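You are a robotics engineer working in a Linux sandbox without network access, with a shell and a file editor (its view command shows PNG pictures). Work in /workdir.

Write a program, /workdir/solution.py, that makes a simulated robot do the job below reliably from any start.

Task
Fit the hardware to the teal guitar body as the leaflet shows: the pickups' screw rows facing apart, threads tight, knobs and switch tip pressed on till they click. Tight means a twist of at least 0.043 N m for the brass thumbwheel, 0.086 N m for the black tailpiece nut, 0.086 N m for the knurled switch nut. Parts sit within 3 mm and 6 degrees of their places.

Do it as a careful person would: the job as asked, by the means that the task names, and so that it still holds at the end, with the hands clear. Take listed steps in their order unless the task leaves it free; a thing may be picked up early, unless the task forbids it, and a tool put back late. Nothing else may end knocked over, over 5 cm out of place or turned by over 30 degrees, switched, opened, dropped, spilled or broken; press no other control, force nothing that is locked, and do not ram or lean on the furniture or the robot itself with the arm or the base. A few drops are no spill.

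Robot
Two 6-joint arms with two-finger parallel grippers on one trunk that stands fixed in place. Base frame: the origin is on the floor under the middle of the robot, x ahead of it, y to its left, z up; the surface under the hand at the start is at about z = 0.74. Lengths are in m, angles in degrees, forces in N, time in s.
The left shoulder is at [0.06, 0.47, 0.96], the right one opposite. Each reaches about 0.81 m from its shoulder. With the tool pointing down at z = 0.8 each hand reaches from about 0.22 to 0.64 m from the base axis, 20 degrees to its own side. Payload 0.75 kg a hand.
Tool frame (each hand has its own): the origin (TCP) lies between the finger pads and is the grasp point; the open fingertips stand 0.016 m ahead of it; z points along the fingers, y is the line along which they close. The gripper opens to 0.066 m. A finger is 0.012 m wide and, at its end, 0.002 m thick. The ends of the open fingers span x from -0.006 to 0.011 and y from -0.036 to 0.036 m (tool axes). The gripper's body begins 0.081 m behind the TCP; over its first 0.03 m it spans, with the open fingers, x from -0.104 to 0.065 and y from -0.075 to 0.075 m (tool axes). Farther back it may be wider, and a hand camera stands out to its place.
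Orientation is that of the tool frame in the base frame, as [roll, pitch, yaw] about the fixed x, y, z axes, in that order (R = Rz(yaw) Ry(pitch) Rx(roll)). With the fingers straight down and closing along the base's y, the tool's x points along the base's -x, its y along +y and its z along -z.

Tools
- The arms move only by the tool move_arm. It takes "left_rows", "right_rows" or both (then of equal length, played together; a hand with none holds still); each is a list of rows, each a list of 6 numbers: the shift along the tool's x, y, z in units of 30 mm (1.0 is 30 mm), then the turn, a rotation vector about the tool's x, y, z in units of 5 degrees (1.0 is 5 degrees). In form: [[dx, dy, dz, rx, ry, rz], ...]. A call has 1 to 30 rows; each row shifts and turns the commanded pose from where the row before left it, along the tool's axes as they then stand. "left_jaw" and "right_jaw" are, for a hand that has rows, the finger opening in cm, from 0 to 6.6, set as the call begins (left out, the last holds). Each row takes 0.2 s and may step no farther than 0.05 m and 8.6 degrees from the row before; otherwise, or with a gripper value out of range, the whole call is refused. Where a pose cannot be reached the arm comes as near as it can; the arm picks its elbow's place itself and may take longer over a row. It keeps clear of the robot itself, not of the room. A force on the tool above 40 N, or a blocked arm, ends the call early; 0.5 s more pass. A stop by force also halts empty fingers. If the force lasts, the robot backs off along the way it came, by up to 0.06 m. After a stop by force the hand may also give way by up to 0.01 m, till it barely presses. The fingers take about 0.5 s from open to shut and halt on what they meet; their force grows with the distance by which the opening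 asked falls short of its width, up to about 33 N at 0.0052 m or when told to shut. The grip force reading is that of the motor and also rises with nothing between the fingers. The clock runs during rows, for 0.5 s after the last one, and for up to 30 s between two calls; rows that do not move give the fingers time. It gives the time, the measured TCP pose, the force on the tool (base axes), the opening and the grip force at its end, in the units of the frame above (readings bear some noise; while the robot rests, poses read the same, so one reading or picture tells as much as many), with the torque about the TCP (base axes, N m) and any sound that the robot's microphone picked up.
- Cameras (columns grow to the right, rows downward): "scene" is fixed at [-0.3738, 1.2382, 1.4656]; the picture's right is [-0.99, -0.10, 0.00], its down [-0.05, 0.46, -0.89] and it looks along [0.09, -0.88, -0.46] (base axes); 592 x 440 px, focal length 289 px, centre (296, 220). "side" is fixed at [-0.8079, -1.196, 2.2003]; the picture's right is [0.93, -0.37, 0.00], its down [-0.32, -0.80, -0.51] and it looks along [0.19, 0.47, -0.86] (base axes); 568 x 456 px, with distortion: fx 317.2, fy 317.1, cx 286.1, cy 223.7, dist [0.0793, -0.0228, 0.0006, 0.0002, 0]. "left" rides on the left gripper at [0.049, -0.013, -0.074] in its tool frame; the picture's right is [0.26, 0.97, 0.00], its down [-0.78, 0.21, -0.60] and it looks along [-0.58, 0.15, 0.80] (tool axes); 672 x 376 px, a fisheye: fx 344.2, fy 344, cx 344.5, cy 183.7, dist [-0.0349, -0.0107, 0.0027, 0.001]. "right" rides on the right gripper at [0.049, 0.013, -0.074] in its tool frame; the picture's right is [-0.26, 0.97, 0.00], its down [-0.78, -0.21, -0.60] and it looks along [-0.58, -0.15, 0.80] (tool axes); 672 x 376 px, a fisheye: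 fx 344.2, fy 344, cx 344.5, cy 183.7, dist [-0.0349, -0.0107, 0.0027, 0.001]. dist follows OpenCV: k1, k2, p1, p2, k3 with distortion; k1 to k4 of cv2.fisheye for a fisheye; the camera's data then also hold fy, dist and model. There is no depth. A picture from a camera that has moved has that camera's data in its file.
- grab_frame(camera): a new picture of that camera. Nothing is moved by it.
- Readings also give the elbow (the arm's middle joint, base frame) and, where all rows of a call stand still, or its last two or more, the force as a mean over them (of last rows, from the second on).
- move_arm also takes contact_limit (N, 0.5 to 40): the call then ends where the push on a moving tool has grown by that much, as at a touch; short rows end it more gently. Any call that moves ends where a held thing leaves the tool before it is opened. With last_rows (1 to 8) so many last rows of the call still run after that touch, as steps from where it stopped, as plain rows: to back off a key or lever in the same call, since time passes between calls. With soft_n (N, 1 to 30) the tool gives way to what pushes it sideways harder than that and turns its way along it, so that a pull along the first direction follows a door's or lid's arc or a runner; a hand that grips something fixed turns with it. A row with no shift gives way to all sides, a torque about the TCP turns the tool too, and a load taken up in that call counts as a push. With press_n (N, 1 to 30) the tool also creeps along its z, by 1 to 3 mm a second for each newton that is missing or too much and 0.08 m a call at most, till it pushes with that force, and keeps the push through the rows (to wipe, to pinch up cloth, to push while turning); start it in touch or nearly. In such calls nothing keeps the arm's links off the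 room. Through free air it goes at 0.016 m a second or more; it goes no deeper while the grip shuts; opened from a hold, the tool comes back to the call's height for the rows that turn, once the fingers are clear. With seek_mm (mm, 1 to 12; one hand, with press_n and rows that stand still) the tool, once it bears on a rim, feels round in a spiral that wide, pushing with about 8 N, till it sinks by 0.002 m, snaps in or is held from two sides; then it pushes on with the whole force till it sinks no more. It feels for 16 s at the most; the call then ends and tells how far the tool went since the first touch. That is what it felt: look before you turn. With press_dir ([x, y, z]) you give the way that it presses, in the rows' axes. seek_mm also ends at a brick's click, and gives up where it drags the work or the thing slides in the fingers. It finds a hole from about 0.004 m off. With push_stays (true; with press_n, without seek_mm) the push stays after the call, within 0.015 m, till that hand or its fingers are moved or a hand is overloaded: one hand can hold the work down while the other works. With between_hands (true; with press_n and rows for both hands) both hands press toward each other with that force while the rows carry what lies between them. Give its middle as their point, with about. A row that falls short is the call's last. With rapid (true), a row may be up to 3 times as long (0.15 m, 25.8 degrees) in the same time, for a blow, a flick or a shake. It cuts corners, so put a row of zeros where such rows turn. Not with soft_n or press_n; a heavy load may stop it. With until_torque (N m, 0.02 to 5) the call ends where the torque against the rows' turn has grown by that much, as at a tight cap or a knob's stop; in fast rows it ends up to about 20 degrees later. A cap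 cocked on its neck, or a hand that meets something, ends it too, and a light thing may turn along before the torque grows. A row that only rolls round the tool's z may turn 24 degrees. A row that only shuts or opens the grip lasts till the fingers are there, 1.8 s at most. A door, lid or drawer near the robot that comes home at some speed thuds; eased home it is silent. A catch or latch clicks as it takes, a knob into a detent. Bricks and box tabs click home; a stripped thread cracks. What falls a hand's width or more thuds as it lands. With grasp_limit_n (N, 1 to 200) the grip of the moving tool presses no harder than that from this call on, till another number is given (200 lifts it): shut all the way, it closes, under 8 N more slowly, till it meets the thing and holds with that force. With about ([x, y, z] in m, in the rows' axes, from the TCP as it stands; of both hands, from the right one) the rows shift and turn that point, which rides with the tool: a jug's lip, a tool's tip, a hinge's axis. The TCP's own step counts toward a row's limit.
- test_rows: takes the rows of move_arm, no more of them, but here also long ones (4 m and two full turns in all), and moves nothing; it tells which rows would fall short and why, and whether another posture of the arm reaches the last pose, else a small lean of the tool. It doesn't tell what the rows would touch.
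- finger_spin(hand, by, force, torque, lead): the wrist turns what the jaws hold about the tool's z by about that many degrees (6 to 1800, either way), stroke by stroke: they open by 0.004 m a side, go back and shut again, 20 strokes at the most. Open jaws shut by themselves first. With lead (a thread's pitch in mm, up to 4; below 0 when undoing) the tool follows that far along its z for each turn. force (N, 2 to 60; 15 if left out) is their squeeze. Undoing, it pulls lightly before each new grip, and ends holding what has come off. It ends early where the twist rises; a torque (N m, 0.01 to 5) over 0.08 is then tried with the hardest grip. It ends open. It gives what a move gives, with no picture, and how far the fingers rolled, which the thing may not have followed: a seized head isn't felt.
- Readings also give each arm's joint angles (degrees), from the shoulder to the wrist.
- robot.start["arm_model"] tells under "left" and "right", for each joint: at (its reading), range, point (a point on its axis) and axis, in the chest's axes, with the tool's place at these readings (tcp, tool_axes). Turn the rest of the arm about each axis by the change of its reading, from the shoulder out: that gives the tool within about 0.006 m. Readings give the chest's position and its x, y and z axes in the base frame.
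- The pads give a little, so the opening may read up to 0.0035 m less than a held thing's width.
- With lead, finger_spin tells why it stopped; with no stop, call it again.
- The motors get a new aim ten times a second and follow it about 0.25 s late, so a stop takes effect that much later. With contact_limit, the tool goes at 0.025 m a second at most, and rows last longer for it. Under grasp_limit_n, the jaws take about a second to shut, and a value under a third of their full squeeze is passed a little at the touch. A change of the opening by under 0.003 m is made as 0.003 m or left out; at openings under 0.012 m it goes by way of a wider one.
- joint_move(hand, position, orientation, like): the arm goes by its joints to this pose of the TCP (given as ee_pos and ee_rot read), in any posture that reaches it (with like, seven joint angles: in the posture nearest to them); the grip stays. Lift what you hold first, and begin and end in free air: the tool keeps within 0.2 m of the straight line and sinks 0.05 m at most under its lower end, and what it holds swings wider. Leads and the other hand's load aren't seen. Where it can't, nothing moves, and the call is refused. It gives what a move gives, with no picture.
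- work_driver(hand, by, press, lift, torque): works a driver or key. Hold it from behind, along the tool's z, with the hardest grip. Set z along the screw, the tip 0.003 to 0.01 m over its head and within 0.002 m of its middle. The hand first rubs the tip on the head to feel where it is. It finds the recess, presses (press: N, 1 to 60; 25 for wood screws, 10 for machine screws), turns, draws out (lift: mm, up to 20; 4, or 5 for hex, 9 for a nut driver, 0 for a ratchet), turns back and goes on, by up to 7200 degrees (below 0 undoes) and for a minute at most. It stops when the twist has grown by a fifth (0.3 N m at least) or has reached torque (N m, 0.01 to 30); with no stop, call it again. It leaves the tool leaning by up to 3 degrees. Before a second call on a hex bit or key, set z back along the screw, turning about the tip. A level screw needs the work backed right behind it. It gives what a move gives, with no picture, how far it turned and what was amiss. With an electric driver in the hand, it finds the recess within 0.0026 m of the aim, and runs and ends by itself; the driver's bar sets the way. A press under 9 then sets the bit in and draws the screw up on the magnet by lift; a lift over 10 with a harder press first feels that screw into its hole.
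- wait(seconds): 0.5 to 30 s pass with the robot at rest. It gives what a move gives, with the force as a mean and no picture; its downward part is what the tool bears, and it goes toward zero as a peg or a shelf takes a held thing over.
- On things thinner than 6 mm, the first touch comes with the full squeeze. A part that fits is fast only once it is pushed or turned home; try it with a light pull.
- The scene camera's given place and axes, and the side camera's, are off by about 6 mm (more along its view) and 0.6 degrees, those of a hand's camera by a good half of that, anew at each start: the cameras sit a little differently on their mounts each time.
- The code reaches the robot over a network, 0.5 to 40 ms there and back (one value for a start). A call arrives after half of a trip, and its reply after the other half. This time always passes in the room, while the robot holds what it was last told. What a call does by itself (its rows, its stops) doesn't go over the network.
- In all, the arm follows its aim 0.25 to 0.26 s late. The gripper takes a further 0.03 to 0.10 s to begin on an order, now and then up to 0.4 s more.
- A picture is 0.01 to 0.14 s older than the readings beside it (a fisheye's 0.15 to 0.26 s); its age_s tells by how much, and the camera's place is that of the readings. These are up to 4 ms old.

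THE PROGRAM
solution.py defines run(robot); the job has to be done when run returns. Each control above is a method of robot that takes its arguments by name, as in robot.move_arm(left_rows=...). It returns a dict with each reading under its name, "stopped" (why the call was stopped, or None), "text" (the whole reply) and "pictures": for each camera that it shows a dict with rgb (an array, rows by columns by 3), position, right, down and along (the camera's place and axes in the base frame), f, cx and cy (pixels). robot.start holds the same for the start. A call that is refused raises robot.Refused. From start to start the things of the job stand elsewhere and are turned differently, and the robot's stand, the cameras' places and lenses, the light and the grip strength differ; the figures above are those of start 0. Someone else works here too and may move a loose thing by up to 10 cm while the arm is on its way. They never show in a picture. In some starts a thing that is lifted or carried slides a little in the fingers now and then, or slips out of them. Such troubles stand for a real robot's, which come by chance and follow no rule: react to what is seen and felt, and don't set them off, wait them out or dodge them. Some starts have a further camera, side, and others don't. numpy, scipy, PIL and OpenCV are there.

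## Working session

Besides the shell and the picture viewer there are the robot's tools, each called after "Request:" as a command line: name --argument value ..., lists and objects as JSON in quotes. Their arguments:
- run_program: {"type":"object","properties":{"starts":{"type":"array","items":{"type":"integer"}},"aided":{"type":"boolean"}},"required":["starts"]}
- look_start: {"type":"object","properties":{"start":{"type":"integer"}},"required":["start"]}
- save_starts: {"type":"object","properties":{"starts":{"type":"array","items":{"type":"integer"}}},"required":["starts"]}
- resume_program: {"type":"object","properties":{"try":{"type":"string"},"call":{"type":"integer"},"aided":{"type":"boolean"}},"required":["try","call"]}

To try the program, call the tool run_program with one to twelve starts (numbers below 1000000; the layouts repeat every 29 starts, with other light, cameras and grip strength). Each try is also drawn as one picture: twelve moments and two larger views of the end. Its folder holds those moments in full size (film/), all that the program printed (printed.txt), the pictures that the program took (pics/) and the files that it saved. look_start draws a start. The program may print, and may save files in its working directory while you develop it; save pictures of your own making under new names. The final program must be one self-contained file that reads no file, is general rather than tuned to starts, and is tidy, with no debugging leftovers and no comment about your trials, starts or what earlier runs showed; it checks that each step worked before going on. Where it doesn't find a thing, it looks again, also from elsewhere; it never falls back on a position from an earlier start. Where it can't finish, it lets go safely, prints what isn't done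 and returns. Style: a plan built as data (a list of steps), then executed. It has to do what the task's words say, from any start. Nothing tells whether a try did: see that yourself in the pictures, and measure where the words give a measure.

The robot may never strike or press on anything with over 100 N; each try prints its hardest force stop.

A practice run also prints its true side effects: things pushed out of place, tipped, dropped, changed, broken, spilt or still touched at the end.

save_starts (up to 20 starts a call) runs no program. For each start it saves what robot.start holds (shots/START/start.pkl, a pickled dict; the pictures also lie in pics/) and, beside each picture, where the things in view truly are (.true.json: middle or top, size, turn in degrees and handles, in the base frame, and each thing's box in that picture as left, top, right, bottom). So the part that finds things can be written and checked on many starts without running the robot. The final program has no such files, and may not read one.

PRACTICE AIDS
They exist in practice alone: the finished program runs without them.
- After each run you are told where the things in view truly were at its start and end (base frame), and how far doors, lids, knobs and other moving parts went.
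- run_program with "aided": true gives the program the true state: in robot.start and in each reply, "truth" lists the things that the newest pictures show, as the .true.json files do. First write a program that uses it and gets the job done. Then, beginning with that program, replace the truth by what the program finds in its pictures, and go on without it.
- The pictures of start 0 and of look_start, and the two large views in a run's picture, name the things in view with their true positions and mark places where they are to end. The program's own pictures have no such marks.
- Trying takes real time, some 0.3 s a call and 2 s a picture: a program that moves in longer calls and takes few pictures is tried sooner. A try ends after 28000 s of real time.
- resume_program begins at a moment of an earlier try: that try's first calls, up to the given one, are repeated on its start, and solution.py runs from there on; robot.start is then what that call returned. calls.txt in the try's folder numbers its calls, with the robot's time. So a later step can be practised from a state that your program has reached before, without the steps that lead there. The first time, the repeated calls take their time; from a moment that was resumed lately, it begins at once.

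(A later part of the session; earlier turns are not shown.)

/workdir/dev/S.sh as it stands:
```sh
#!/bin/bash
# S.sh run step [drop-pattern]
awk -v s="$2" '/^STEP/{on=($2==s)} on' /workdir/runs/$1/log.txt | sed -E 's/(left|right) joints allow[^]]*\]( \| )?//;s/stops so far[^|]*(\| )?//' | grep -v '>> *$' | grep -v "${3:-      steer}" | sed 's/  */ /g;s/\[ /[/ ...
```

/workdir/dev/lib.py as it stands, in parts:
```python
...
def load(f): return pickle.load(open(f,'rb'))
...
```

```bash
cd /workdir; cat dev/src/c_vision.py dev/src/f_search.py
```

```text
# ---------------------------------------------------------------- pictures

def finger_edges(gap):
    """The three straight edges of each fingertip that stand against the background."""
    lines = []
    for side in (-1, 1):
        mirror = np.array([1, side, 1])
        for start, way, first, last in (((8.3, 0.05, 16.0), (-1, -0.01, -0.04), 1.5, 8.5),
                                        ((-1.35, -0.05, 15.6), (-0.37, 0.10, -1), 2, 30),
                                        ((8.3, 1.94, 16.0), (0.21, 0.43, -1), 1.5, 22)):
            points = (start + np.outer(np.linspace(first, last, 14), way) + [0, gap / 2, 0]) * mirror
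            sense = side * (1 if way[0] > 0 else -1)
            lines.append(np.c_[points, np.tile(way * mirror * sense, (14, 1))])
    return np.vstack(lines)


def finger_screens(gap):
    """Convex solids that hide what the fingers hide from their camera."""
    tip = [(8.3, 0, 16), (8.3, 2, 16), (-1.4, 0, 16), (-23, 6, -47), (-33, 73, -46), (9, 6, -26), (17, 25, -31)]
    root = [(13, 6, -24), (5, 30, -22), (15, 6, -34), (27, 29, -46), (-7, 12, -60), (22, 26, -68), (-26, 6, -48),
            (-18, 34, -50), (-20, 10, -76), (-24, 50, -84)]
    return [(np.array(solid) + [0, gap / 2, 0]) * [1, side, 1] for solid in (tip, root) for side in (-1, 1)]


def outline_of(corners, eye, spacing):
    """Points and directions along the silhouette of a convex solid seen from eye."""
    ahead = unit(corners.mean(0) - eye)
    across = unit(np.cross(ahead, np.eye(3)[abs(ahead).argmin()]))
    rays = corners - eye
    flat = rays @ np.c_[across, np.cross(ahead, across)] / np.maximum(rays @ ahead, 1e-3)[:, None]
    order = cv2.convexHull((flat * 1000).astype(np.float32), returnPoints=False)[:, 0]
    order = np.r_[order, order[0]]
    lengths = np.r_[0, np.cumsum(np.linalg.norm(np.diff(flat[order], axis=0), axis=1) + 1e-9)]
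    count = int(np.clip(lengths[-1] / spacing, 12, 400))
    along = (np.arange(count) + 0.5) / count * lengths[-1]
    piece = np.searchsorted(lengths, along) - 1
    first, way = corners[order[piece]], np.diff(corners[order], axis=0)[piece]
    share = (along - lengths[piece]) / np.diff(lengths)[piece]
    return np.c_[first + way * share[:, None], unit(way)]


class Picture:
    """A frame of a hand camera, with the pose of the hand that took it."""

    def __init__(self, arm, frame):
        self.arm, self.joints, self.reading, self.gap = arm, arm.joints, arm.reading, arm.gap
        self.focal = np.array([frame["f"], frame["fy"]])
        self.centre = np.array([frame["cx"], frame["cy"]])
        self.distortion = np.r_[frame["dist"][::-1], 1.0]
        self.rgb = cv2.GaussianBlur(np.asarray(frame["rgb"], np.float32), (0, 0), 0.6)
        self.layers = {}
        self.place()

    def place(self):
        """Takes over the arm's present calibration."""
        self.tool = self.arm.correct(self.joints, self.reading)
        self.camera = self.tool @ self.arm.mount
        rows, columns = np.indices(self.rgb.shape[:2])
        self.hidden = (np.hypot(columns - self.centre[0], rows - self.centre[1]) > 345).astype(np.uint8)
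        for solid in finger_screens(self.gap):
            self.cover(self.hidden, apply(self.tool, solid), 2)

    def project(self, points):
        local = (points - self.camera[:3, 3]) @ self.camera[:3, :3]
        radius = np.hypot(local[..., 0], local[..., 1]) + 1e-9
        angle = np.minimum(np.arctan2(radius, local[..., 2]), 1.5)
        scale = angle * np.polyval(self.distortion, angle ** 2) / radius
        return self.centre + self.focal * local[..., :2] * scale[..., None]

    def cover(self, mask, corners, margin):
        """Paints the silhouette of a convex solid into a mask."""
        polygon = self.project(outline_of(corners, self.camera[:3, 3], 0.012)[:, :3])
        polygon = [np.round(polygon * 8).astype(np.int32)]
        cv2.fillPoly(mask, polygon, 1, shift=3)
        if margin:
            cv2.polylines(mask, polygon, True, 1, 2 * margin, shift=3)

    def screened(self, solids, margin=2):
        """The mask of hidden pixels, with some convex solids added."""
        mask = self.hidden.copy()
        for corners in solids:
            if (unit(corners - self.camera[:3, 3]) @ self.camera[:3, 2]).max() > 0.5:
                self.cover(mask, corners, margin)
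        return mask

    def layer(self, name):
        if name not in self.layers:
            self.layers = dict(list(self.layers.items())[-2:])
            self.layers[name] = LOOKS[name](self.rgb * self.arm.tint).astype(np.float32)
            if name == "gold":
                glare = ramp(self.rgb[..., :2].min(2), 225, 245) * ramp(self.rgb[..., 2] / (self.rgb[..., 1] + 1), 0.92, 0.82)
                self.layers[name] = np.maximum(self.layers[name], glare)
        return self.layers[name]


def sample(image, pixels, outside=0.0):
    pixels = np.asarray(pixels, np.float32)
    return cv2.remap(image, pixels[..., 0], pixels[..., 1], cv2.INTER_LINEAR, borderValue=outside)


def ramp(value, low, high):
    return np.clip((value - low) / (high - low), 0, 1)


def neutral(rgb):
    return ramp((rgb.min(2) + 4) / (rgb.max(2) + 4), 0.6, 0.8)


def golden(rgb):
    red, green, blue = rgb.transpose(2, 0, 1) + 4
    sheen = ramp(abs(green / red - 1), 0.14, 0.08) * ramp(blue / green, 0.85, 0.78) * ramp(green, 100, 140)
    return np.maximum(ramp(blue / green, 0.68, 0.52) * ramp(red, 49, 89), sheen)


# How much each pixel looks like a material; colours are scaled so that the table reads as WOOD.
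WOOD = np.array([190.0, 149.0, 105.0])
LOOKS = {
    "finger": lambda rgb: -np.log(rgb.max(2) + 20) / 1.2,
    "bare": lambda rgb: (rgb @ [1, -0.5, -0.5]) / 70,
    "pale": lambda rgb: neutral(rgb) * ramp(rgb.max(2), 50, 95),
    "chrome": lambda rgb: LOOKS["pale"](rgb),
    "black": lambda rgb: np.maximum(ramp(rgb.max(2), 80, 45), neutral(rgb) * ramp(rgb.max(2), 160, 110)),
    "gold": golden,
    "bright": lambda rgb: np.log(rgb.min(2) + 20) / 0.7,
    "mixed": lambda rgb: np.max([LOOKS[name](rgb) for name in ("pale", "black", "gold")], axis=0),
}
PLAIN = {"any": 0.7, "chrome": 0.7}     # the share of the edges that show on mirroring parts


def find_edges(picture, look, edges, span, hidden):
    """Looks across model edges (world points and directions) for the step from the material to its surroundings.

    Returns which were in view, how clear each step is, its distance in pixels and the pixels per millimetre of each point.
    """
    points = edges[:, :3]
    pixels = picture.project(points)
    slope = (picture.project(points[:, None] + 0.05 * np.eye(3)) - pixels[:, None]) / 0.05
    way = unit(np.einsum("ni,nij->nj", edges[:, 3:6], slope))
    normal = np.c_[way[:, 1], -way[:, 0]]
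    steps = np.arange(-span - 3, span + 3.01, 0.5)
    grid = pixels[:, None] + steps[:, None] * normal[:, None]
    covered = sample(hidden, grid, 1) > 0
    if look == "any":
        fall = np.linalg.norm(ndimage.gaussian_filter1d(np.log(sample(picture.rgb, grid) + 20), 2.0, axis=1, order=1), axis=2) * 9
    else:
        fall = -ndimage.gaussian_filter1d(sample(picture.layer(look), grid), 2.0, axis=1, order=1) * 6.5
    fall[ndimage.maximum_filter1d(covered, 7, axis=1)] = 0
    score = np.minimum(fall, 0.7 + 0.1 * fall) * np.exp(-0.5 * (steps / (span + 1)) ** 2)
    best, each = score[:, 6:-6].argmax(1) + 6, np.arange(len(points))
    clarity = fall[each, best]
    change = ndimage.gaussian_filter1d(sample(picture.rgb, grid), 1.2, axis=1, order=1)
    change = np.einsum("nkc,nc->nk", change, change[each, best])
    for _ in range(3):
        best = best + np.argmax([change[each, best + k] for k in (-1, 0, 1)], axis=0) - 1
    before, peak, after = (change[each, best + k] for k in (-1, 0, 1))
    distance = steps[best] + np.clip(0.25 * (before - after) / np.minimum(before - 2 * peak + after, -1e-9), -0.5, 0.5)
    visible = ~covered[:, len(steps) // 2 - 3:len(steps) // 2 + 4].any(1)
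    return visible, clarity, distance, np.einsum("nij,nj->ni", slope, normal)


@dataclass
class Fit:
    pose: np.ndarray
    seen: int
    matched: int
    weight: np.ndarray

    @property
    def quality(self):
        return min(self.matched / max(self.seen, 12), 1)

    @property
    def sound(self):
        return self.matched >= 25 and self.quality >= 0.5 or self.matched >= 14 and self.quality >= 0.7

    @property
    def evidence(self):
        return self.matched - self.seen / 2


def fit(views, guess, doubt, spans=(8, 5, 3, 2, 2), axes=None):
    """Moves a model until its edges lie on those in the pictures; the edges may all stand out a little, as under glare.

    views lists (picture, mask of hidden pixels, function that gives the edges); doubt is the prior spread along and about axes.
    """
    anchor = guess if axes is None else pose(guess[:3, 3], axes[:3, :3])
    prior, moved, result = np.diag(1 / np.square([*doubt, 0.3])), np.zeros(7), Fit(guess, 0, 0, np.zeros((6, 6)))
    for span in spans:
        frame, rows, gaps, seen = anchor @ nudge(moved[:6]), [np.zeros((0, 7))], [np.zeros(0)], 0
        for picture, hidden, edges_of in views:
            for look, edges in edges_of(result.pose, picture):
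                if len(edges):
                    visible, clarity, distance, pull = find_edges(picture, look, edges, span, hidden)
                    good = visible & (clarity > 0.2)
                    pull, lever = pull[good] @ frame[:3, :3], apply(inverse(frame), edges[good, :3])
                    rows.append(np.c_[pull, np.radians(np.cross(lever, pull)), np.ones(len(pull))])
                    gaps.append(distance[good])
                    seen += visible.sum() * PLAIN.get(look, 1)
        rows, gaps, step = np.vstack(rows), np.concatenate(gaps), np.zeros(7)
        for scale in np.geomspace(span / 1.5, max(span / 8, 0.4), 6):
            trust = 1 / (1 + ((rows @ step - gaps) / scale) ** 2) / max(scale, 0.7) ** 2
            weight = rows.T @ (rows * trust[:, None])
            step = np.linalg.solve(weight + prior + np.diag([0] * 6 + [50 * (span > 3)]), rows.T @ (trust * gaps) - prior @ moved)
        moved[:6] = offset(anchor, frame @ nudge(step[:6]))
        matched = int((abs(rows @ step - gaps) < 1.0).sum())
        result = Fit(anchor @ nudge(moved[:6]) @ inverse(anchor) @ guess, int(seen), matched, weight[:6, :6])
    return result


def carried(where, edges):
    """Points, and the directions that go with them, in the frame in which a pose is given."""
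    return np.hstack([apply(where, edges[:, :3]), *(edges[:, k:k + 3] @ where[:3, :3].T for k in range(3, edges.shape[1], 3))])


def measure_mount(arm, pictures):
    """Finds how the camera sits on the hand from where the fingers appear."""
    for picture in pictures:
        picture.place()
    found = []
    for picture in pictures:
        clear = np.zeros_like(picture.hidden)
        edges = finger_edges(picture.gap)
        found.append(fit([(picture, clear, lambda where, _: [("finger", carried(where, edges))])], picture.tool,
                         (3, 3, 3, 0.3, 0.3, 0.3), (26, 22, 14, 8, 5, 3, 2)))
    good = [offset(picture.tool, f.pose) for picture, f in zip(pictures, found) if f.quality > 0.6]
    if good:
        arm.mount = inverse(nudge(np.median(good, axis=0))) @ arm.mount
    return len(good)


# ---------------------------------------------------------------- finding parts

def mosaic(views, look, frame, half, pitch):
    """A plan of the xy plane of a frame, from the pictures that see each spot best."""
    total, weights = 0.0, 1e-9
    for picture, hidden in views:
        flat, distance = plan_view(picture, np.dstack([picture.layer(look), 1 - hidden.astype(np.float32)]), frame, half, pitch)
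        weight = (flat[..., 1] > 0.99) * ((picture.camera[2, 3] - frame[2, 3]) / distance) ** 4 * (200 / distance) ** 2 * (distance < 420)
        total, weights = total + weight * flat[..., 0], weights + weight
    return (total / weights).astype(np.float32)


def stencils(kind, angles, pitch):
    """For each turn of a part, weights that add up its face and take away its surroundings."""
    outline = kind.face[:, :2]
    size = 2 * int((np.hypot(*outline.T).max() + 8) / pitch) + 1

    def depth_in(polygon):
        fine = np.zeros((3 * size, 3 * size), np.uint8)
        cv2.fillPoly(fine, [cv2.convexHull(np.round(3 * (polygon / pitch + size // 2) + 1).astype(np.int32))], 1)
        return (ndimage.distance_transform_edt(fine) - ndimage.distance_transform_edt(1 - fine)) * pitch / 3

    depth = depth_in(outline)
    face, band = depth > 0, (depth < -2) & (depth > -6)
    band = band / band.sum() * (1 if kind is LEAFLET else 1.5)
    if kind.hollow is not None:
        depth = depth_in(kind.hollow)
        face, band = face & (depth < 0), 0.7 * band + 0.4 * (depth > 1.5) / (depth > 1.5).sum()
    fine, middle = (9 * (face / face.sum() - band)).astype(np.float32), (1.5 * size - 0.5,) * 2
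    return [cv2.resize(cv2.warpAffine(fine, cv2.getRotationMatrix2D(middle, -angle, 1), fine.shape), (size, size),
                       interpolation=cv2.INTER_AREA) for angle in angles]


def likely_places(views, kind, centre, half, free=None, angles=None, count=7):
    """Where on a level surface, within half of centre, the pictures look most like a part: (score, pose), best first."""
    pitch = np.clip(kind.radius / 16, 1.5, 3)
    frame = shift(*centre) @ shift(z=(kind.face[:, 2].min() + kind.face[:, 2].max()) / 2)
    wide = np.ceil((np.array(half) + min(kind.radius, 90) + 8) / pitch) * pitch
    plan = mosaic(views, kind.colour, frame, wide, pitch)
    if angles is None:
        angles = np.linspace(0, kind.period, int(kind.period * max(kind.radius, 20) / 320), endpoint=False) if kind.period else [0]
    scores = np.array([cv2.filter2D(plan, -1, stencil, borderType=cv2.BORDER_CONSTANT) for stencil in stencils(kind, angles, pitch)])
    spots = np.indices(plan.shape).transpose(1, 2, 0)[..., ::-1] * pitch - wide
    best, found = scores.max(0) * (abs(spots) <= half).all(-1), []
    if free:
        best *= free(spots + centre[:2])
    for _ in range(count):
        _, score, _, (column, row) = cv2.minMaxLoc(best)
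        if score < 0.12:
            break
        found.append((score, shift(*centre) @ shift(*spots[row, column]) @ turn(z=angles[scores[:, row, column].argmax()])))
        cv2.circle(best, (column, row), int(max(kind.width, 0.8 * kind.radius) / pitch), 0, -1)
    return found


def best_view(views, kind, place):
    """The picture that shows most of a part, and largest."""
    def merit(view):
        picture, hidden = view
        clear = 1 - sample(hidden, picture.project(apply(place, kind.corners))[None], 1).mean()
        way = picture.camera[:3, 3] - place[:3, 3]
        return clear ** 3 * way[2] / (way @ way)
    return max(views, key=merit)


def fit_lying(view, kind, guess, spans=(8, 5, 3, 2), sure=False):
    """Fits a part that lies about: either way round if its ends differ, and aslant if it will not fit level."""
    guesses = [guess, guess @ turn(z=180)] if kind.period == 360 and not sure else [guess]
    spin = 6 if kind.period else 0.1
    fits = [kind.fit([view], start, (5, 5, 1, 0.3, 0.3, spin), spans, np.eye(4)) for start in guesses]
    best = fits[-1] if fits[-1].evidence > fits[0].evidence + 1 else fits[0]
    if kind.height < 4 and best.quality < 0.85:
        for angle in range(0, 360, 60):
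            start = raised(best.pose, 5) @ turn(z=angle) @ turn(x=14) @ turn(z=-angle)
            slanted = kind.fit([view], start, (5, 5, 3, 10, 10, spin), (12, 8, 5, 3, 2, 2), np.eye(4))
            if slanted.quality > best.quality + 0.08 and tilt(slanted.pose) > 7:
                best = slanted
    return best


def fit_attitude(views, kinds, point):
    """In which of some attitudes a part lies over a point, by several views: (merit, kind, pose)."""
    found = []
    for kind in kinds:
        middle = (kind.corners.min(0) + kind.corners.max(0)) / 2 * [1, 1, 0]
        for angle in np.arange(0, kind.period or 1, 15):
            start = shift(*point) @ turn(z=angle) @ shift(*-middle)
            fits = [kind.fit([view], start, (4, 4, 0.7, 0.3, 0.3, 6 if kind.period else 0.1), (16, 12, 8, 5, 3, 2), np.eye(4)) for view in views]
            best = max(fits, key=lambda each: each.evidence).pose
            merit = kind.credit * sum(each.matched for each in fits) / (sum(each.seen for each in fits) + 20)
            found.append((merit, kind, pose((*best[:2, 3], point[2]), best[:3, :3])))
    return max(found, key=lambda entry: entry[0])


def fit_held(picture, kind, guess):
    """Fits a part that the fingers hold; where it does not fit, it may have slid or swivelled between them."""
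    swivel = 8 if kind.height < 4 else 1.5 if kind.period else 0.4
    views, spin = [(picture, picture.hidden)], 0.6 if kind.period else 0.1
    best = kind.fit(views, guess, (1.5, 0.3, 0.6, 0.3, swivel, spin), (10, 6, 4, 3, 2), picture.tool)
    if best.quality < 0.7:
        pivot = picture.tool @ shift(3, 0, 12)
        for slide, angle in itertools.product((0, -4, 4, -9, 9), (0, -15, 15)):
            start = pivot @ shift(x=slide) @ turn(y=angle) @ inverse(pivot) @ guess
            doubt = (3, 0.5, 3, 1.5, 8, 3) if kind.period else (3, 0.5, 1.5, 0.5, 4 if angle else 0.4, spin)
            slid = kind.fit(views, start, doubt, (16, 10, 6, 4, 3, 2), picture.tool)
            if slid.matched > 1.15 * best.matched + 3 and slid.quality > (0.6 if kind.period or not angle else 0.8):
                best = slid
    return best
```

```bash
cd /workdir; cat dev/src/d_body.py | cut -c1-200; sed -n '60,300p' dev/src/g_plan.py
```

```text
# ---------------------------------------------------------------- the guitar body
# Its frame lies in the top face, x toward the neck, y toward the switch.

TOP = TABLE + 47
BODY_OUTLINE = np.array([
    (-204, 0), (-203, -30), (-198, -62), (-188, -98), (-172, -127), (-150, -147), (-120, -160), (-88, -163), (-55, -157),
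    (-25, -143), (0, -130), (25, -118), (52, -113), (80, -118), (110, -126), (135, -127), (160, -122), (178, -110),
    (186, -95), (184, -84), (173, -73), (159, -63), (154, -52), (158, -41), (170, -35), (190, -34), (202, -29), (205, 0),
    (204, 29), (188, 35), (175, 44), (171, 54), (178, 67), (193, 78), (205, 87), (209, 100), (202, 117), (185, 128),
    (160, 131), (135, 128), (110, 121), (82, 111), (55, 106), (28, 111), (0, 125), (-28, 140), (-58, 153), (-88, 158),
    (-118, 154), (-145, 143), (-168, 123), (-185, 97), (-196, 65), (-202, 35)], float)


def rounded(length, width, radius, pieces=6):
    """Corners of a rectangle with rounded corners, counter-clockwise."""
    corners = []
    for quarter, signs in enumerate(((1, 1), (-1, 1), (-1, -1), (1, -1))):
        angles = np.radians(np.linspace(0, 90, pieces + 1) + 90 * quarter)
        corners.append((np.array([length, width]) / 2 - radius) * signs + radius * np.c_[np.cos(angles), np.sin(angles)])
    return np.vstack(corners)


def disc(diameter):
    angles = np.radians(np.arange(0, 360, 10))
    return diameter / 2 * np.c_[np.cos(angles), np.sin(angles)]


def prism(polygon, low, high):
    return np.vstack([np.c_[polygon, np.full(len(polygon), z)] for z in (low, high)])


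def lathe(*profile):
    return np.vstack([np.c_[disc(diameter), np.full(36, z)] for diameter, z in profile])


def rim(polygon, z=0.0, spacing=2.5, hole=False):
    """Edge points, directions and normals around a flat polygon whose material lies inside, or outside for a hole."""
    loop = np.vstack([polygon, polygon[:1]])[::1 if hole else -1]
    lengths = np.r_[0, np.cumsum(np.linalg.norm(np.diff(loop, axis=0), axis=1) + 1e-9)]
    along = np.linspace(0, lengths[-1], max(10, int(lengths[-1] / spacing)), endpoint=False)
    behind, ahead = (np.c_[np.interp(along + d, lengths, loop[:, 0], period=lengths[-1]),
                           np.interp(along + d, lengths, loop[:, 1], period=lengths[-1]), np.full(len(along), z)] for d in (-0.2, 0.2))
    return np.c_[(behind + ahead) / 2, unit(ahead - behind), np.tile(UP, (len(along), 1))]


ARM_REST = rounded(260, 90, 1) + [-90, 140]
CAVITIES = (shift(-5, 0), shift(88, 0))
POSTS = (shift(-58, 37), shift(-58, -37))
STUDS = (shift(-108, 41), shift(-108, -41))
JACK_HOLE = shift(-168.1, -30)
SLOT = shift(-83.1, -106.05) @ turn(z=8)
SWITCH = shift(150.6, 93.5)
STANDOFFS = (shift(54.5, -77.8), shift(130.1, -93.9), shift(112, -62.7))
POCKET = rim(rounded(100, 55.9, 5.6) + [175.05, 0], spacing=4)
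NARROW_OPENINGS = [carried(JACK_HOLE, rim(disc(17.5))), carried(SLOT, rim(rounded(139.8, 25.5, 12.75), spacing=4))]
LANDMARKS = NARROW_OPENINGS + [
    *(carried(at, rim(rounded(39.3, 71.3, 2.8), spacing=4)) for at in CAVITIES),
    *(carried(at, rim(disc(12.2), 1.0)) for at in POSTS),
    *(carried(at, rim(disc(14.1), 1.1)) for at in STUDS),
    POCKET[POCKET[:, 0] < 190],
]


def plan_view(picture, image, frame, half, pitch, outside=0.0):
    """The picture laid flat on the xy plane of a frame."""
    x, y = np.meshgrid(*(np.arange(-h, h + 0.1, pitch) for h in half))
    points = apply(frame, np.stack([x, y, 0 * x], -1))
    return sample(image, picture.project(points), outside), np.linalg.norm(points - picture.camera[:3, 3], axis=-1)


def match_body(picture, guess, slide, turns, heights=(0,)):
    """Rough pose of the body: slides a drawing of its top face over the teal in the picture."""
    pitch, half = 3.0, np.array([225, 180])
    drawing = np.zeros((2 * half[::-1] / pitch + 1).astype(int), np.float32)
    for polygon, value in [(BODY_OUTLINE, 1)] + [(mark[:, :2], 0) for mark in LANDMARKS]:
        cv2.fillPoly(drawing, [np.round((polygon + half) / pitch * 8).astype(np.int32)], value, shift=3)
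    drawing = cv2.GaussianBlur(drawing, (0, 0), 0.8) - cv2.GaussianBlur(drawing, (0, 0), 5)
    teal = -np.clip(picture.layer("bare") * 3 + 0.5, -1, 1) * (1 - picture.hidden)
    best = (-np.inf, guess)
    for angle, height in itertools.product(turns, heights):
        frame = guess @ turn(z=angle) @ shift(z=height)
        flat, distance = plan_view(picture, teal, frame, half + slide, pitch)
        flat *= np.minimum(200 / distance, 1.5) ** 2
        _, score, _, cell = cv2.minMaxLoc(cv2.matchTemplate(flat, drawing, cv2.TM_CCORR))
        if score > best[0]:
            best = (score, frame @ shift(*(np.array(cell) * pitch - slide)))
    return best[1]


def body_edges(where, picture):
    edges = carried(where, np.vstack(LANDMARKS))
    return [("bare", edges[np.linalg.norm(edges[:, :3] - picture.camera[:3, 3], axis=1) < 320])]


def calibrate(sightings, body):
    """Joint offsets of the arms and the body's pose, from where each picture shows the body."""
    arms = list(dict.fromkeys(picture.arm for picture, _, _ in sightings))
    doubt = np.tile([0.8, 0.3, 0.3, 2.5, 2.5, 2.5, 1.5, 1.5, 1.5], len(arms))

    def misfit(x):
        for arm, values in zip(arms, x[3:].reshape(-1, 9)):
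            arm.zero, arm.base = values[:6].copy(), values[6:].copy()
        where = shift(x[0], x[1], TOP) @ turn(z=x[2])
        errors = [root @ offset(picture.arm.correct(picture.joints, picture.reading) @ picture.arm.mount @ seen, where)
                  for picture, seen, root in sightings]
        return np.r_[np.concatenate(errors), x[3:] / doubt]

    start = np.r_[body[:2, 3], bearing(body[:2, 0]), np.concatenate([np.r_[arm.zero, arm.base] for arm in arms])]
    x = least_squares(misfit, start, loss="soft_l1", f_scale=2.0, max_nfev=15).x
    errors = misfit(x)[:6 * len(sightings)].reshape(-1, 6)
    return shift(x[0], x[1], TOP) @ turn(z=x[2]), np.sqrt((errors ** 2).mean(1))


def sight_body(picture, guess):
    """The body's pose in the camera's frame, with the weights that go with it; None if it is not clear."""
    found = fit([(picture, picture.hidden, body_edges)], guess, (12, 12, 12, 4, 4, 4), (14, 10, 6, 4, 3, 2))
    if found.matched < 50 or found.quality < 0.6:
        return None
    relative = inverse(picture.camera) @ found.pose
    hand = inverse(found.pose) @ picture.tool
    jitter = np.eye(6)
    jitter[:3, 3:] = np.radians(np.cross(hand[:3, 3], np.eye(3))).T
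    spread = np.linalg.inv(found.weight + 1e-3 * np.eye(6)) + jitter @ np.diag([0.15] * 3 + [0.06] * 3) ** 2 @ jitter.T
    return picture, relative, np.linalg.inv(np.linalg.cholesky(spread))


def pinch(kind, heading, lean, hold=0.0, axial=False):
    """The tool's pose in the frame of a part that it holds in the middle of its pads, or on its axis."""
    tool = tool_pose((0, 0, 0), heading, lean)
    heights = apply(tool, PAD)[:, 2]
    rise = kind.grip - heights.min()
    x, y, _ = apply(tool, PAD[heights + rise < min(kind.height, kind.grip + 10)].mean(0) * [not axial, 1, 1])
    return shift(-x, hold - y, rise) @ tool


@functools.cache
def grasps(kind, rough):
    """Ways to hold a part: the tool's pose before and after the fingers shut, and the cost.

    Rough ones meet the part askew, so that it squares up between the pads; they only serve to fetch it nearer.
    """
    leans = (0, 7, 14, 21, 28, 35, 42, 48) if rough or kind.righted else (0, 6, 12, 18, 23, 28, 34, 41)
    skews, lifts = np.array([-4, -3, -1.5, 0, 1.5, 3, 4]) * (10.5 if kind.width > 30 else 12), (0,)
    if rough and not kind.period:
        leans, skews, lifts = leans + (39, 45, 50), (-5, 0, 5), (0, np.clip(kind.height - kind.grip - 5, 0, 4))
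    askew = itertools.product(skews, (-18, -8, 0, 8, 18), lifts) if rough else [(0, 0, 0)]
    end = min(kind.corners[:, 1].max() - 11, 57)
    holds, ways = kind.holds + (-end, end) * (rough and kind.period == 180), []
    for heading, lean, hold, (skew, roll, lift) in itertools.product(
            (90, -90) if kind.period == 360 or kind.righted else (90,), sorted({*leans, *(-a for a in leans)}), holds, askew):
        slope = np.sin(np.radians(abs(roll)))
        rise = max(-kind.width / 2 * slope, (kind.width / 2 + 10) * slope + min(1 - kind.grip, 0))
        square = raised(pinch(kind, heading, lean, hold), rise + lift)
        met = shift(y=hold) @ turn(z=skew) @ shift(y=-hold) @ square @ shift(z=FINGERTIP) @ turn(x=roll) @ shift(z=-FINGERTIP)
        cost = ((hold - kind.holds[0]) / 20) ** 2 + abs(skew) / 8 + abs(roll) / 2 + lift + (kind.grip == 0) * (lean / 15) ** 2
        ways.append((met, square, cost))
    return [np.array(column) for column in zip(*ways)]


def alike(kind, place, arm):
    """All poses in which a part looks the same as in this one."""
    if kind.period:
        return np.array([place @ turn(z=angle) for angle in np.arange(0, 360, kind.period)])
    start = bearing(place[:3, 3] - arm.shoulder) - bearing(place[:2, 0])
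    return np.array([place @ turn(z=start + angle) for angle in range(0, 360, 15)])


def nearest_alike(kind, place, model):
    """Of the poses in which a part looks as at place, the one nearest to model."""
    angle = bearing((inverse(place) @ model)[:2, 0])
    return place @ turn(z=angle - wrap(angle, kind.period) if kind.period else angle)


def efforts(arm, relief, tools, gap, care=0):
    """The cost of each of an array of tool poses; care tells how much an easy posture and a good view matter."""
    cost = arm.effort(tools)
    able = np.isfinite(cost)
    cost[able] += np.where(relief.clearance(tools[able], gap) < -0.6, np.inf,
                           np.where(relief.clearance(tools[able], gap + 8) < -0.6, 1.5, 0))
    if care:
        sight = np.degrees(np.arccos(np.clip(-tools[..., 2, :3] @ unit(UP * 10 - arm.mount[:3, 3]), -1, 1)))
        cost = care * cost + (np.maximum(sight - 35, 0) / 16) ** 2
    return cost


@dataclass
class Leg:
    """One pick and carry."""
    cost: float
    arm: Arm = None
    start: np.ndarray = None    # the part's pose, among those that look alike
    approach: np.ndarray = None     # the tool's pose in the part's frame before the fingers shut
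    grasp: np.ndarray = None        # and after
    ends: np.ndarray = None     # poses at which it may be put
    extras: np.ndarray = None   # what each of them costs later on
    end: int = 0                # the best of them
    last: bool = True


class Target:
    """Places at which a part may be put, as it is or turned up once, and what each of them costs later on."""

    def __init__(self, arms, relief, kind, places, extras=0.0, care=0, righting=False):
        model, frame = kind.righted if righting else (kind, np.eye(4))
        self.ends = {arm: np.vstack([alike(model, place, arm) for place in places]) @ inverse(frame) for arm in arms}
        self.relief, self.kind, self.extras, self.care, self.known = relief, kind, extras, care, {}

    def later(self, arm):
        return np.repeat(self.extras, len(self.ends[arm]) // np.size(self.extras))

    def costs(self, arm, grasp):
        key = arm, grasp.tobytes()
            self.known[key] = efforts(arm, self.relief, self.ends[arm] @ grasp, self.kind.width + 5, self.care)
        return self.known[key] + self.later(arm)

    def best_leg(self, start, rough=False):
        """The cheapest way to take the part here from a pose."""
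        approaches, holds, costs = grasps(self.kind, rough)
        best = Leg(np.inf)
        for arm, ends in self.ends.items():
            starts = alike(self.kind, start, arm)
            first = efforts(arm, self.relief, starts[:, None] @ approaches, self.kind.width + 8 + 4 * rough) + costs
            for way in np.argsort(first.min(0))[:120]:
                if first[:, way].min() >= best.cost:
                    break
                total = first[:, way].min() + self.costs(arm, holds[way])
                if total.min() < best.cost:
                    best = Leg(total.min(), arm, starts[first[:, way].argmin()], approaches[way], holds[way], ends, self.later(arm), total.argmin())
        return best


def spare_places(relief, body, kind, vacant):
    """Poses where a part can be put down for a while: on the free, flat part of the body's top, or on vacant spots of the table."""
    turns = range(0, int(kind.period), 30) if kind.period else (0,)
    places = np.array([body @ shift(x, y) @ turn(z=angle) for x in range(-180, 181, 9) for y in range(-140, 101, 9) for angle in turns])
    room = relief.room(places, kind)
    chosen = []
    for index in np.argsort(-np.minimum(room, 25) + 0.02 * places[:, 0, 3], kind="stable"):
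        place = places[index]
        if room[index] < 7 or len(chosen) > 60:
            break
        if all(apart(place, other) > (45 if kind.period else 25) or place[:3, 0] @ other[:3, 0] < 0.99 for other in chosen):
            chosen.append(place)
    return chosen + [shift(*point) @ turn(z=angle) for point in vacant for angle in turns]


def route(arms, relief, body, thing, goal, care, vacant):
    """The next leg on a part's way to a goal: straight there, or to a spare place where it is taken anew."""
    kind = thing.kind
    if kind.righted:
        righted = kind.righted[0]
        places, onward = spare_places(relief, body, righted, vacant), 0.0
        if not righted.righted:
            final = Target(arms, relief, righted, [goal], care=care)
            onward = np.minimum([final.best_leg(place).cost for place in places], 30)
        target = Target(arms, relief, kind, places, onward, righting=True)
    else:
        target = Target(arms, relief, kind, [goal], care=care)
    direct = target.best_leg(thing.pose)
    stops = spare_places(relief, body, kind, vacant) if direct.cost > (16 if kind.righted else 5) else []
    legs = [direct]
    if stops:
        relay = Target(arms, relief, kind, stops, np.array([target.best_leg(stop).cost for stop in stops]) + (8 if thing.aboard else 3))
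        for hops, rough in ((1, False), (2, False), (1, True)):
            if hops > 1:
                relay.extras = np.minimum(relay.extras, [relay.best_leg(stop).cost + 8 for stop in stops])
            legs.append(replace(relay.best_leg(thing.pose, rough), last=False))
            if any(np.isfinite(leg.cost) for leg in legs):
                break
    return min(legs, key=lambda leg: leg.cost)
```

```bash
cd /workdir; for n in 226 228 231 204 206 210 215 221 222 229; do echo -n "$n: "; for s in 4 5 8 9 18; do dev/S.sh 037_start$n $s | grep ' stroke ' | tail -3 | awk '{printf "%s%s ", $2, ($3=="T"?"T":"")}'; echo -n "| "; done; echo; done
python3 - <<'E'
import pickle,glob,numpy as np
np.set_printoptions(precision=1,suppress=True)
out=[]
for f in sorted(glob.glob('runs/03[2-7]_start*/state_stock.pk')):
    d=pickle.load(open(f,'rb'));t=d['things'][0];r=np.linalg.inv(d['body'])@t['pose'];out.append('%.0f,%.0f'%tuple(r[:2,3]))
print(*out)
E
python3 -m pyflakes --version
```

```text
226: 2238T 2240T 2245T | 2166T 2170T 2176T | 2011T 2035T 2059T | 2513T 2529T 2540T | 2195T 2203T 2214T | 
228: 2176T 2187T 2197T | 2231T 2250T 2268T | 2065T 2094T 2120T | 2101T 2104T 2113T | 2306T 2330T 2356T | 
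231: 2115T 2134T 2135T | 2138T 2151T 2163T | 2113T 2135T 2159T | 2138T 2142T 2147T | 2168T 2188T 2210T | 
204: 2221T 2221T 2226T | 2160T 2161T 2172T | 2922T 2936T 2955T | 2107T 2113T 2114T | 2168T 2182T 2196T | 
206: 2134T 2144T 2148T | 2165T 2165T 2166T | 2046T 2047T 2048T | 2073T 2083T 2092T | 2132T 2134T 2138T | 
210: 2159T 2179T 2182T | 2159T 2159T 2160T | 2109T 2112T 2115T | 2114T 2119T 2127T | 2163 2165T 2171T | 
215: 235T 249T 265T | 2160T 2177T 2193T | 2066T 2068T 2068T | 2087T 2090T 2092T | 2236T 2243T 2254T | 
221: 2113T 2117T 2121T | 2167T 2167T 2167T | 2077T 2086T 2092T | 2048T 2054T 2057T | 2182T 2207T 2234T | 
222: 6T 14T 18T | 2121T 2124T 2126T | 2066T 2075T 2085T | 2101T 2125T 2127T | 2211T 2231T 2253T | 
229: 2140T 2144T 2148T | 2134T 2146T 2161T | 2083T 2101T 2122T | 2171T 2176T 2179T | 2180T 2181T 2181T | 
-25,219 -11,233 19,256 7,230 7,249 -1,226 12,255 -15,251 -27,192 -67,263 -25,218 7,232 7,248 -1,227 -15,251 -65,262 -47,255 -2,237 -61,259 7,232 -15,251 20,218 3,206 0,218 -5,261 1,237 15,229 -50,252 -5,238 17,244 -61,258
python3.13: No module named pyflakes
```

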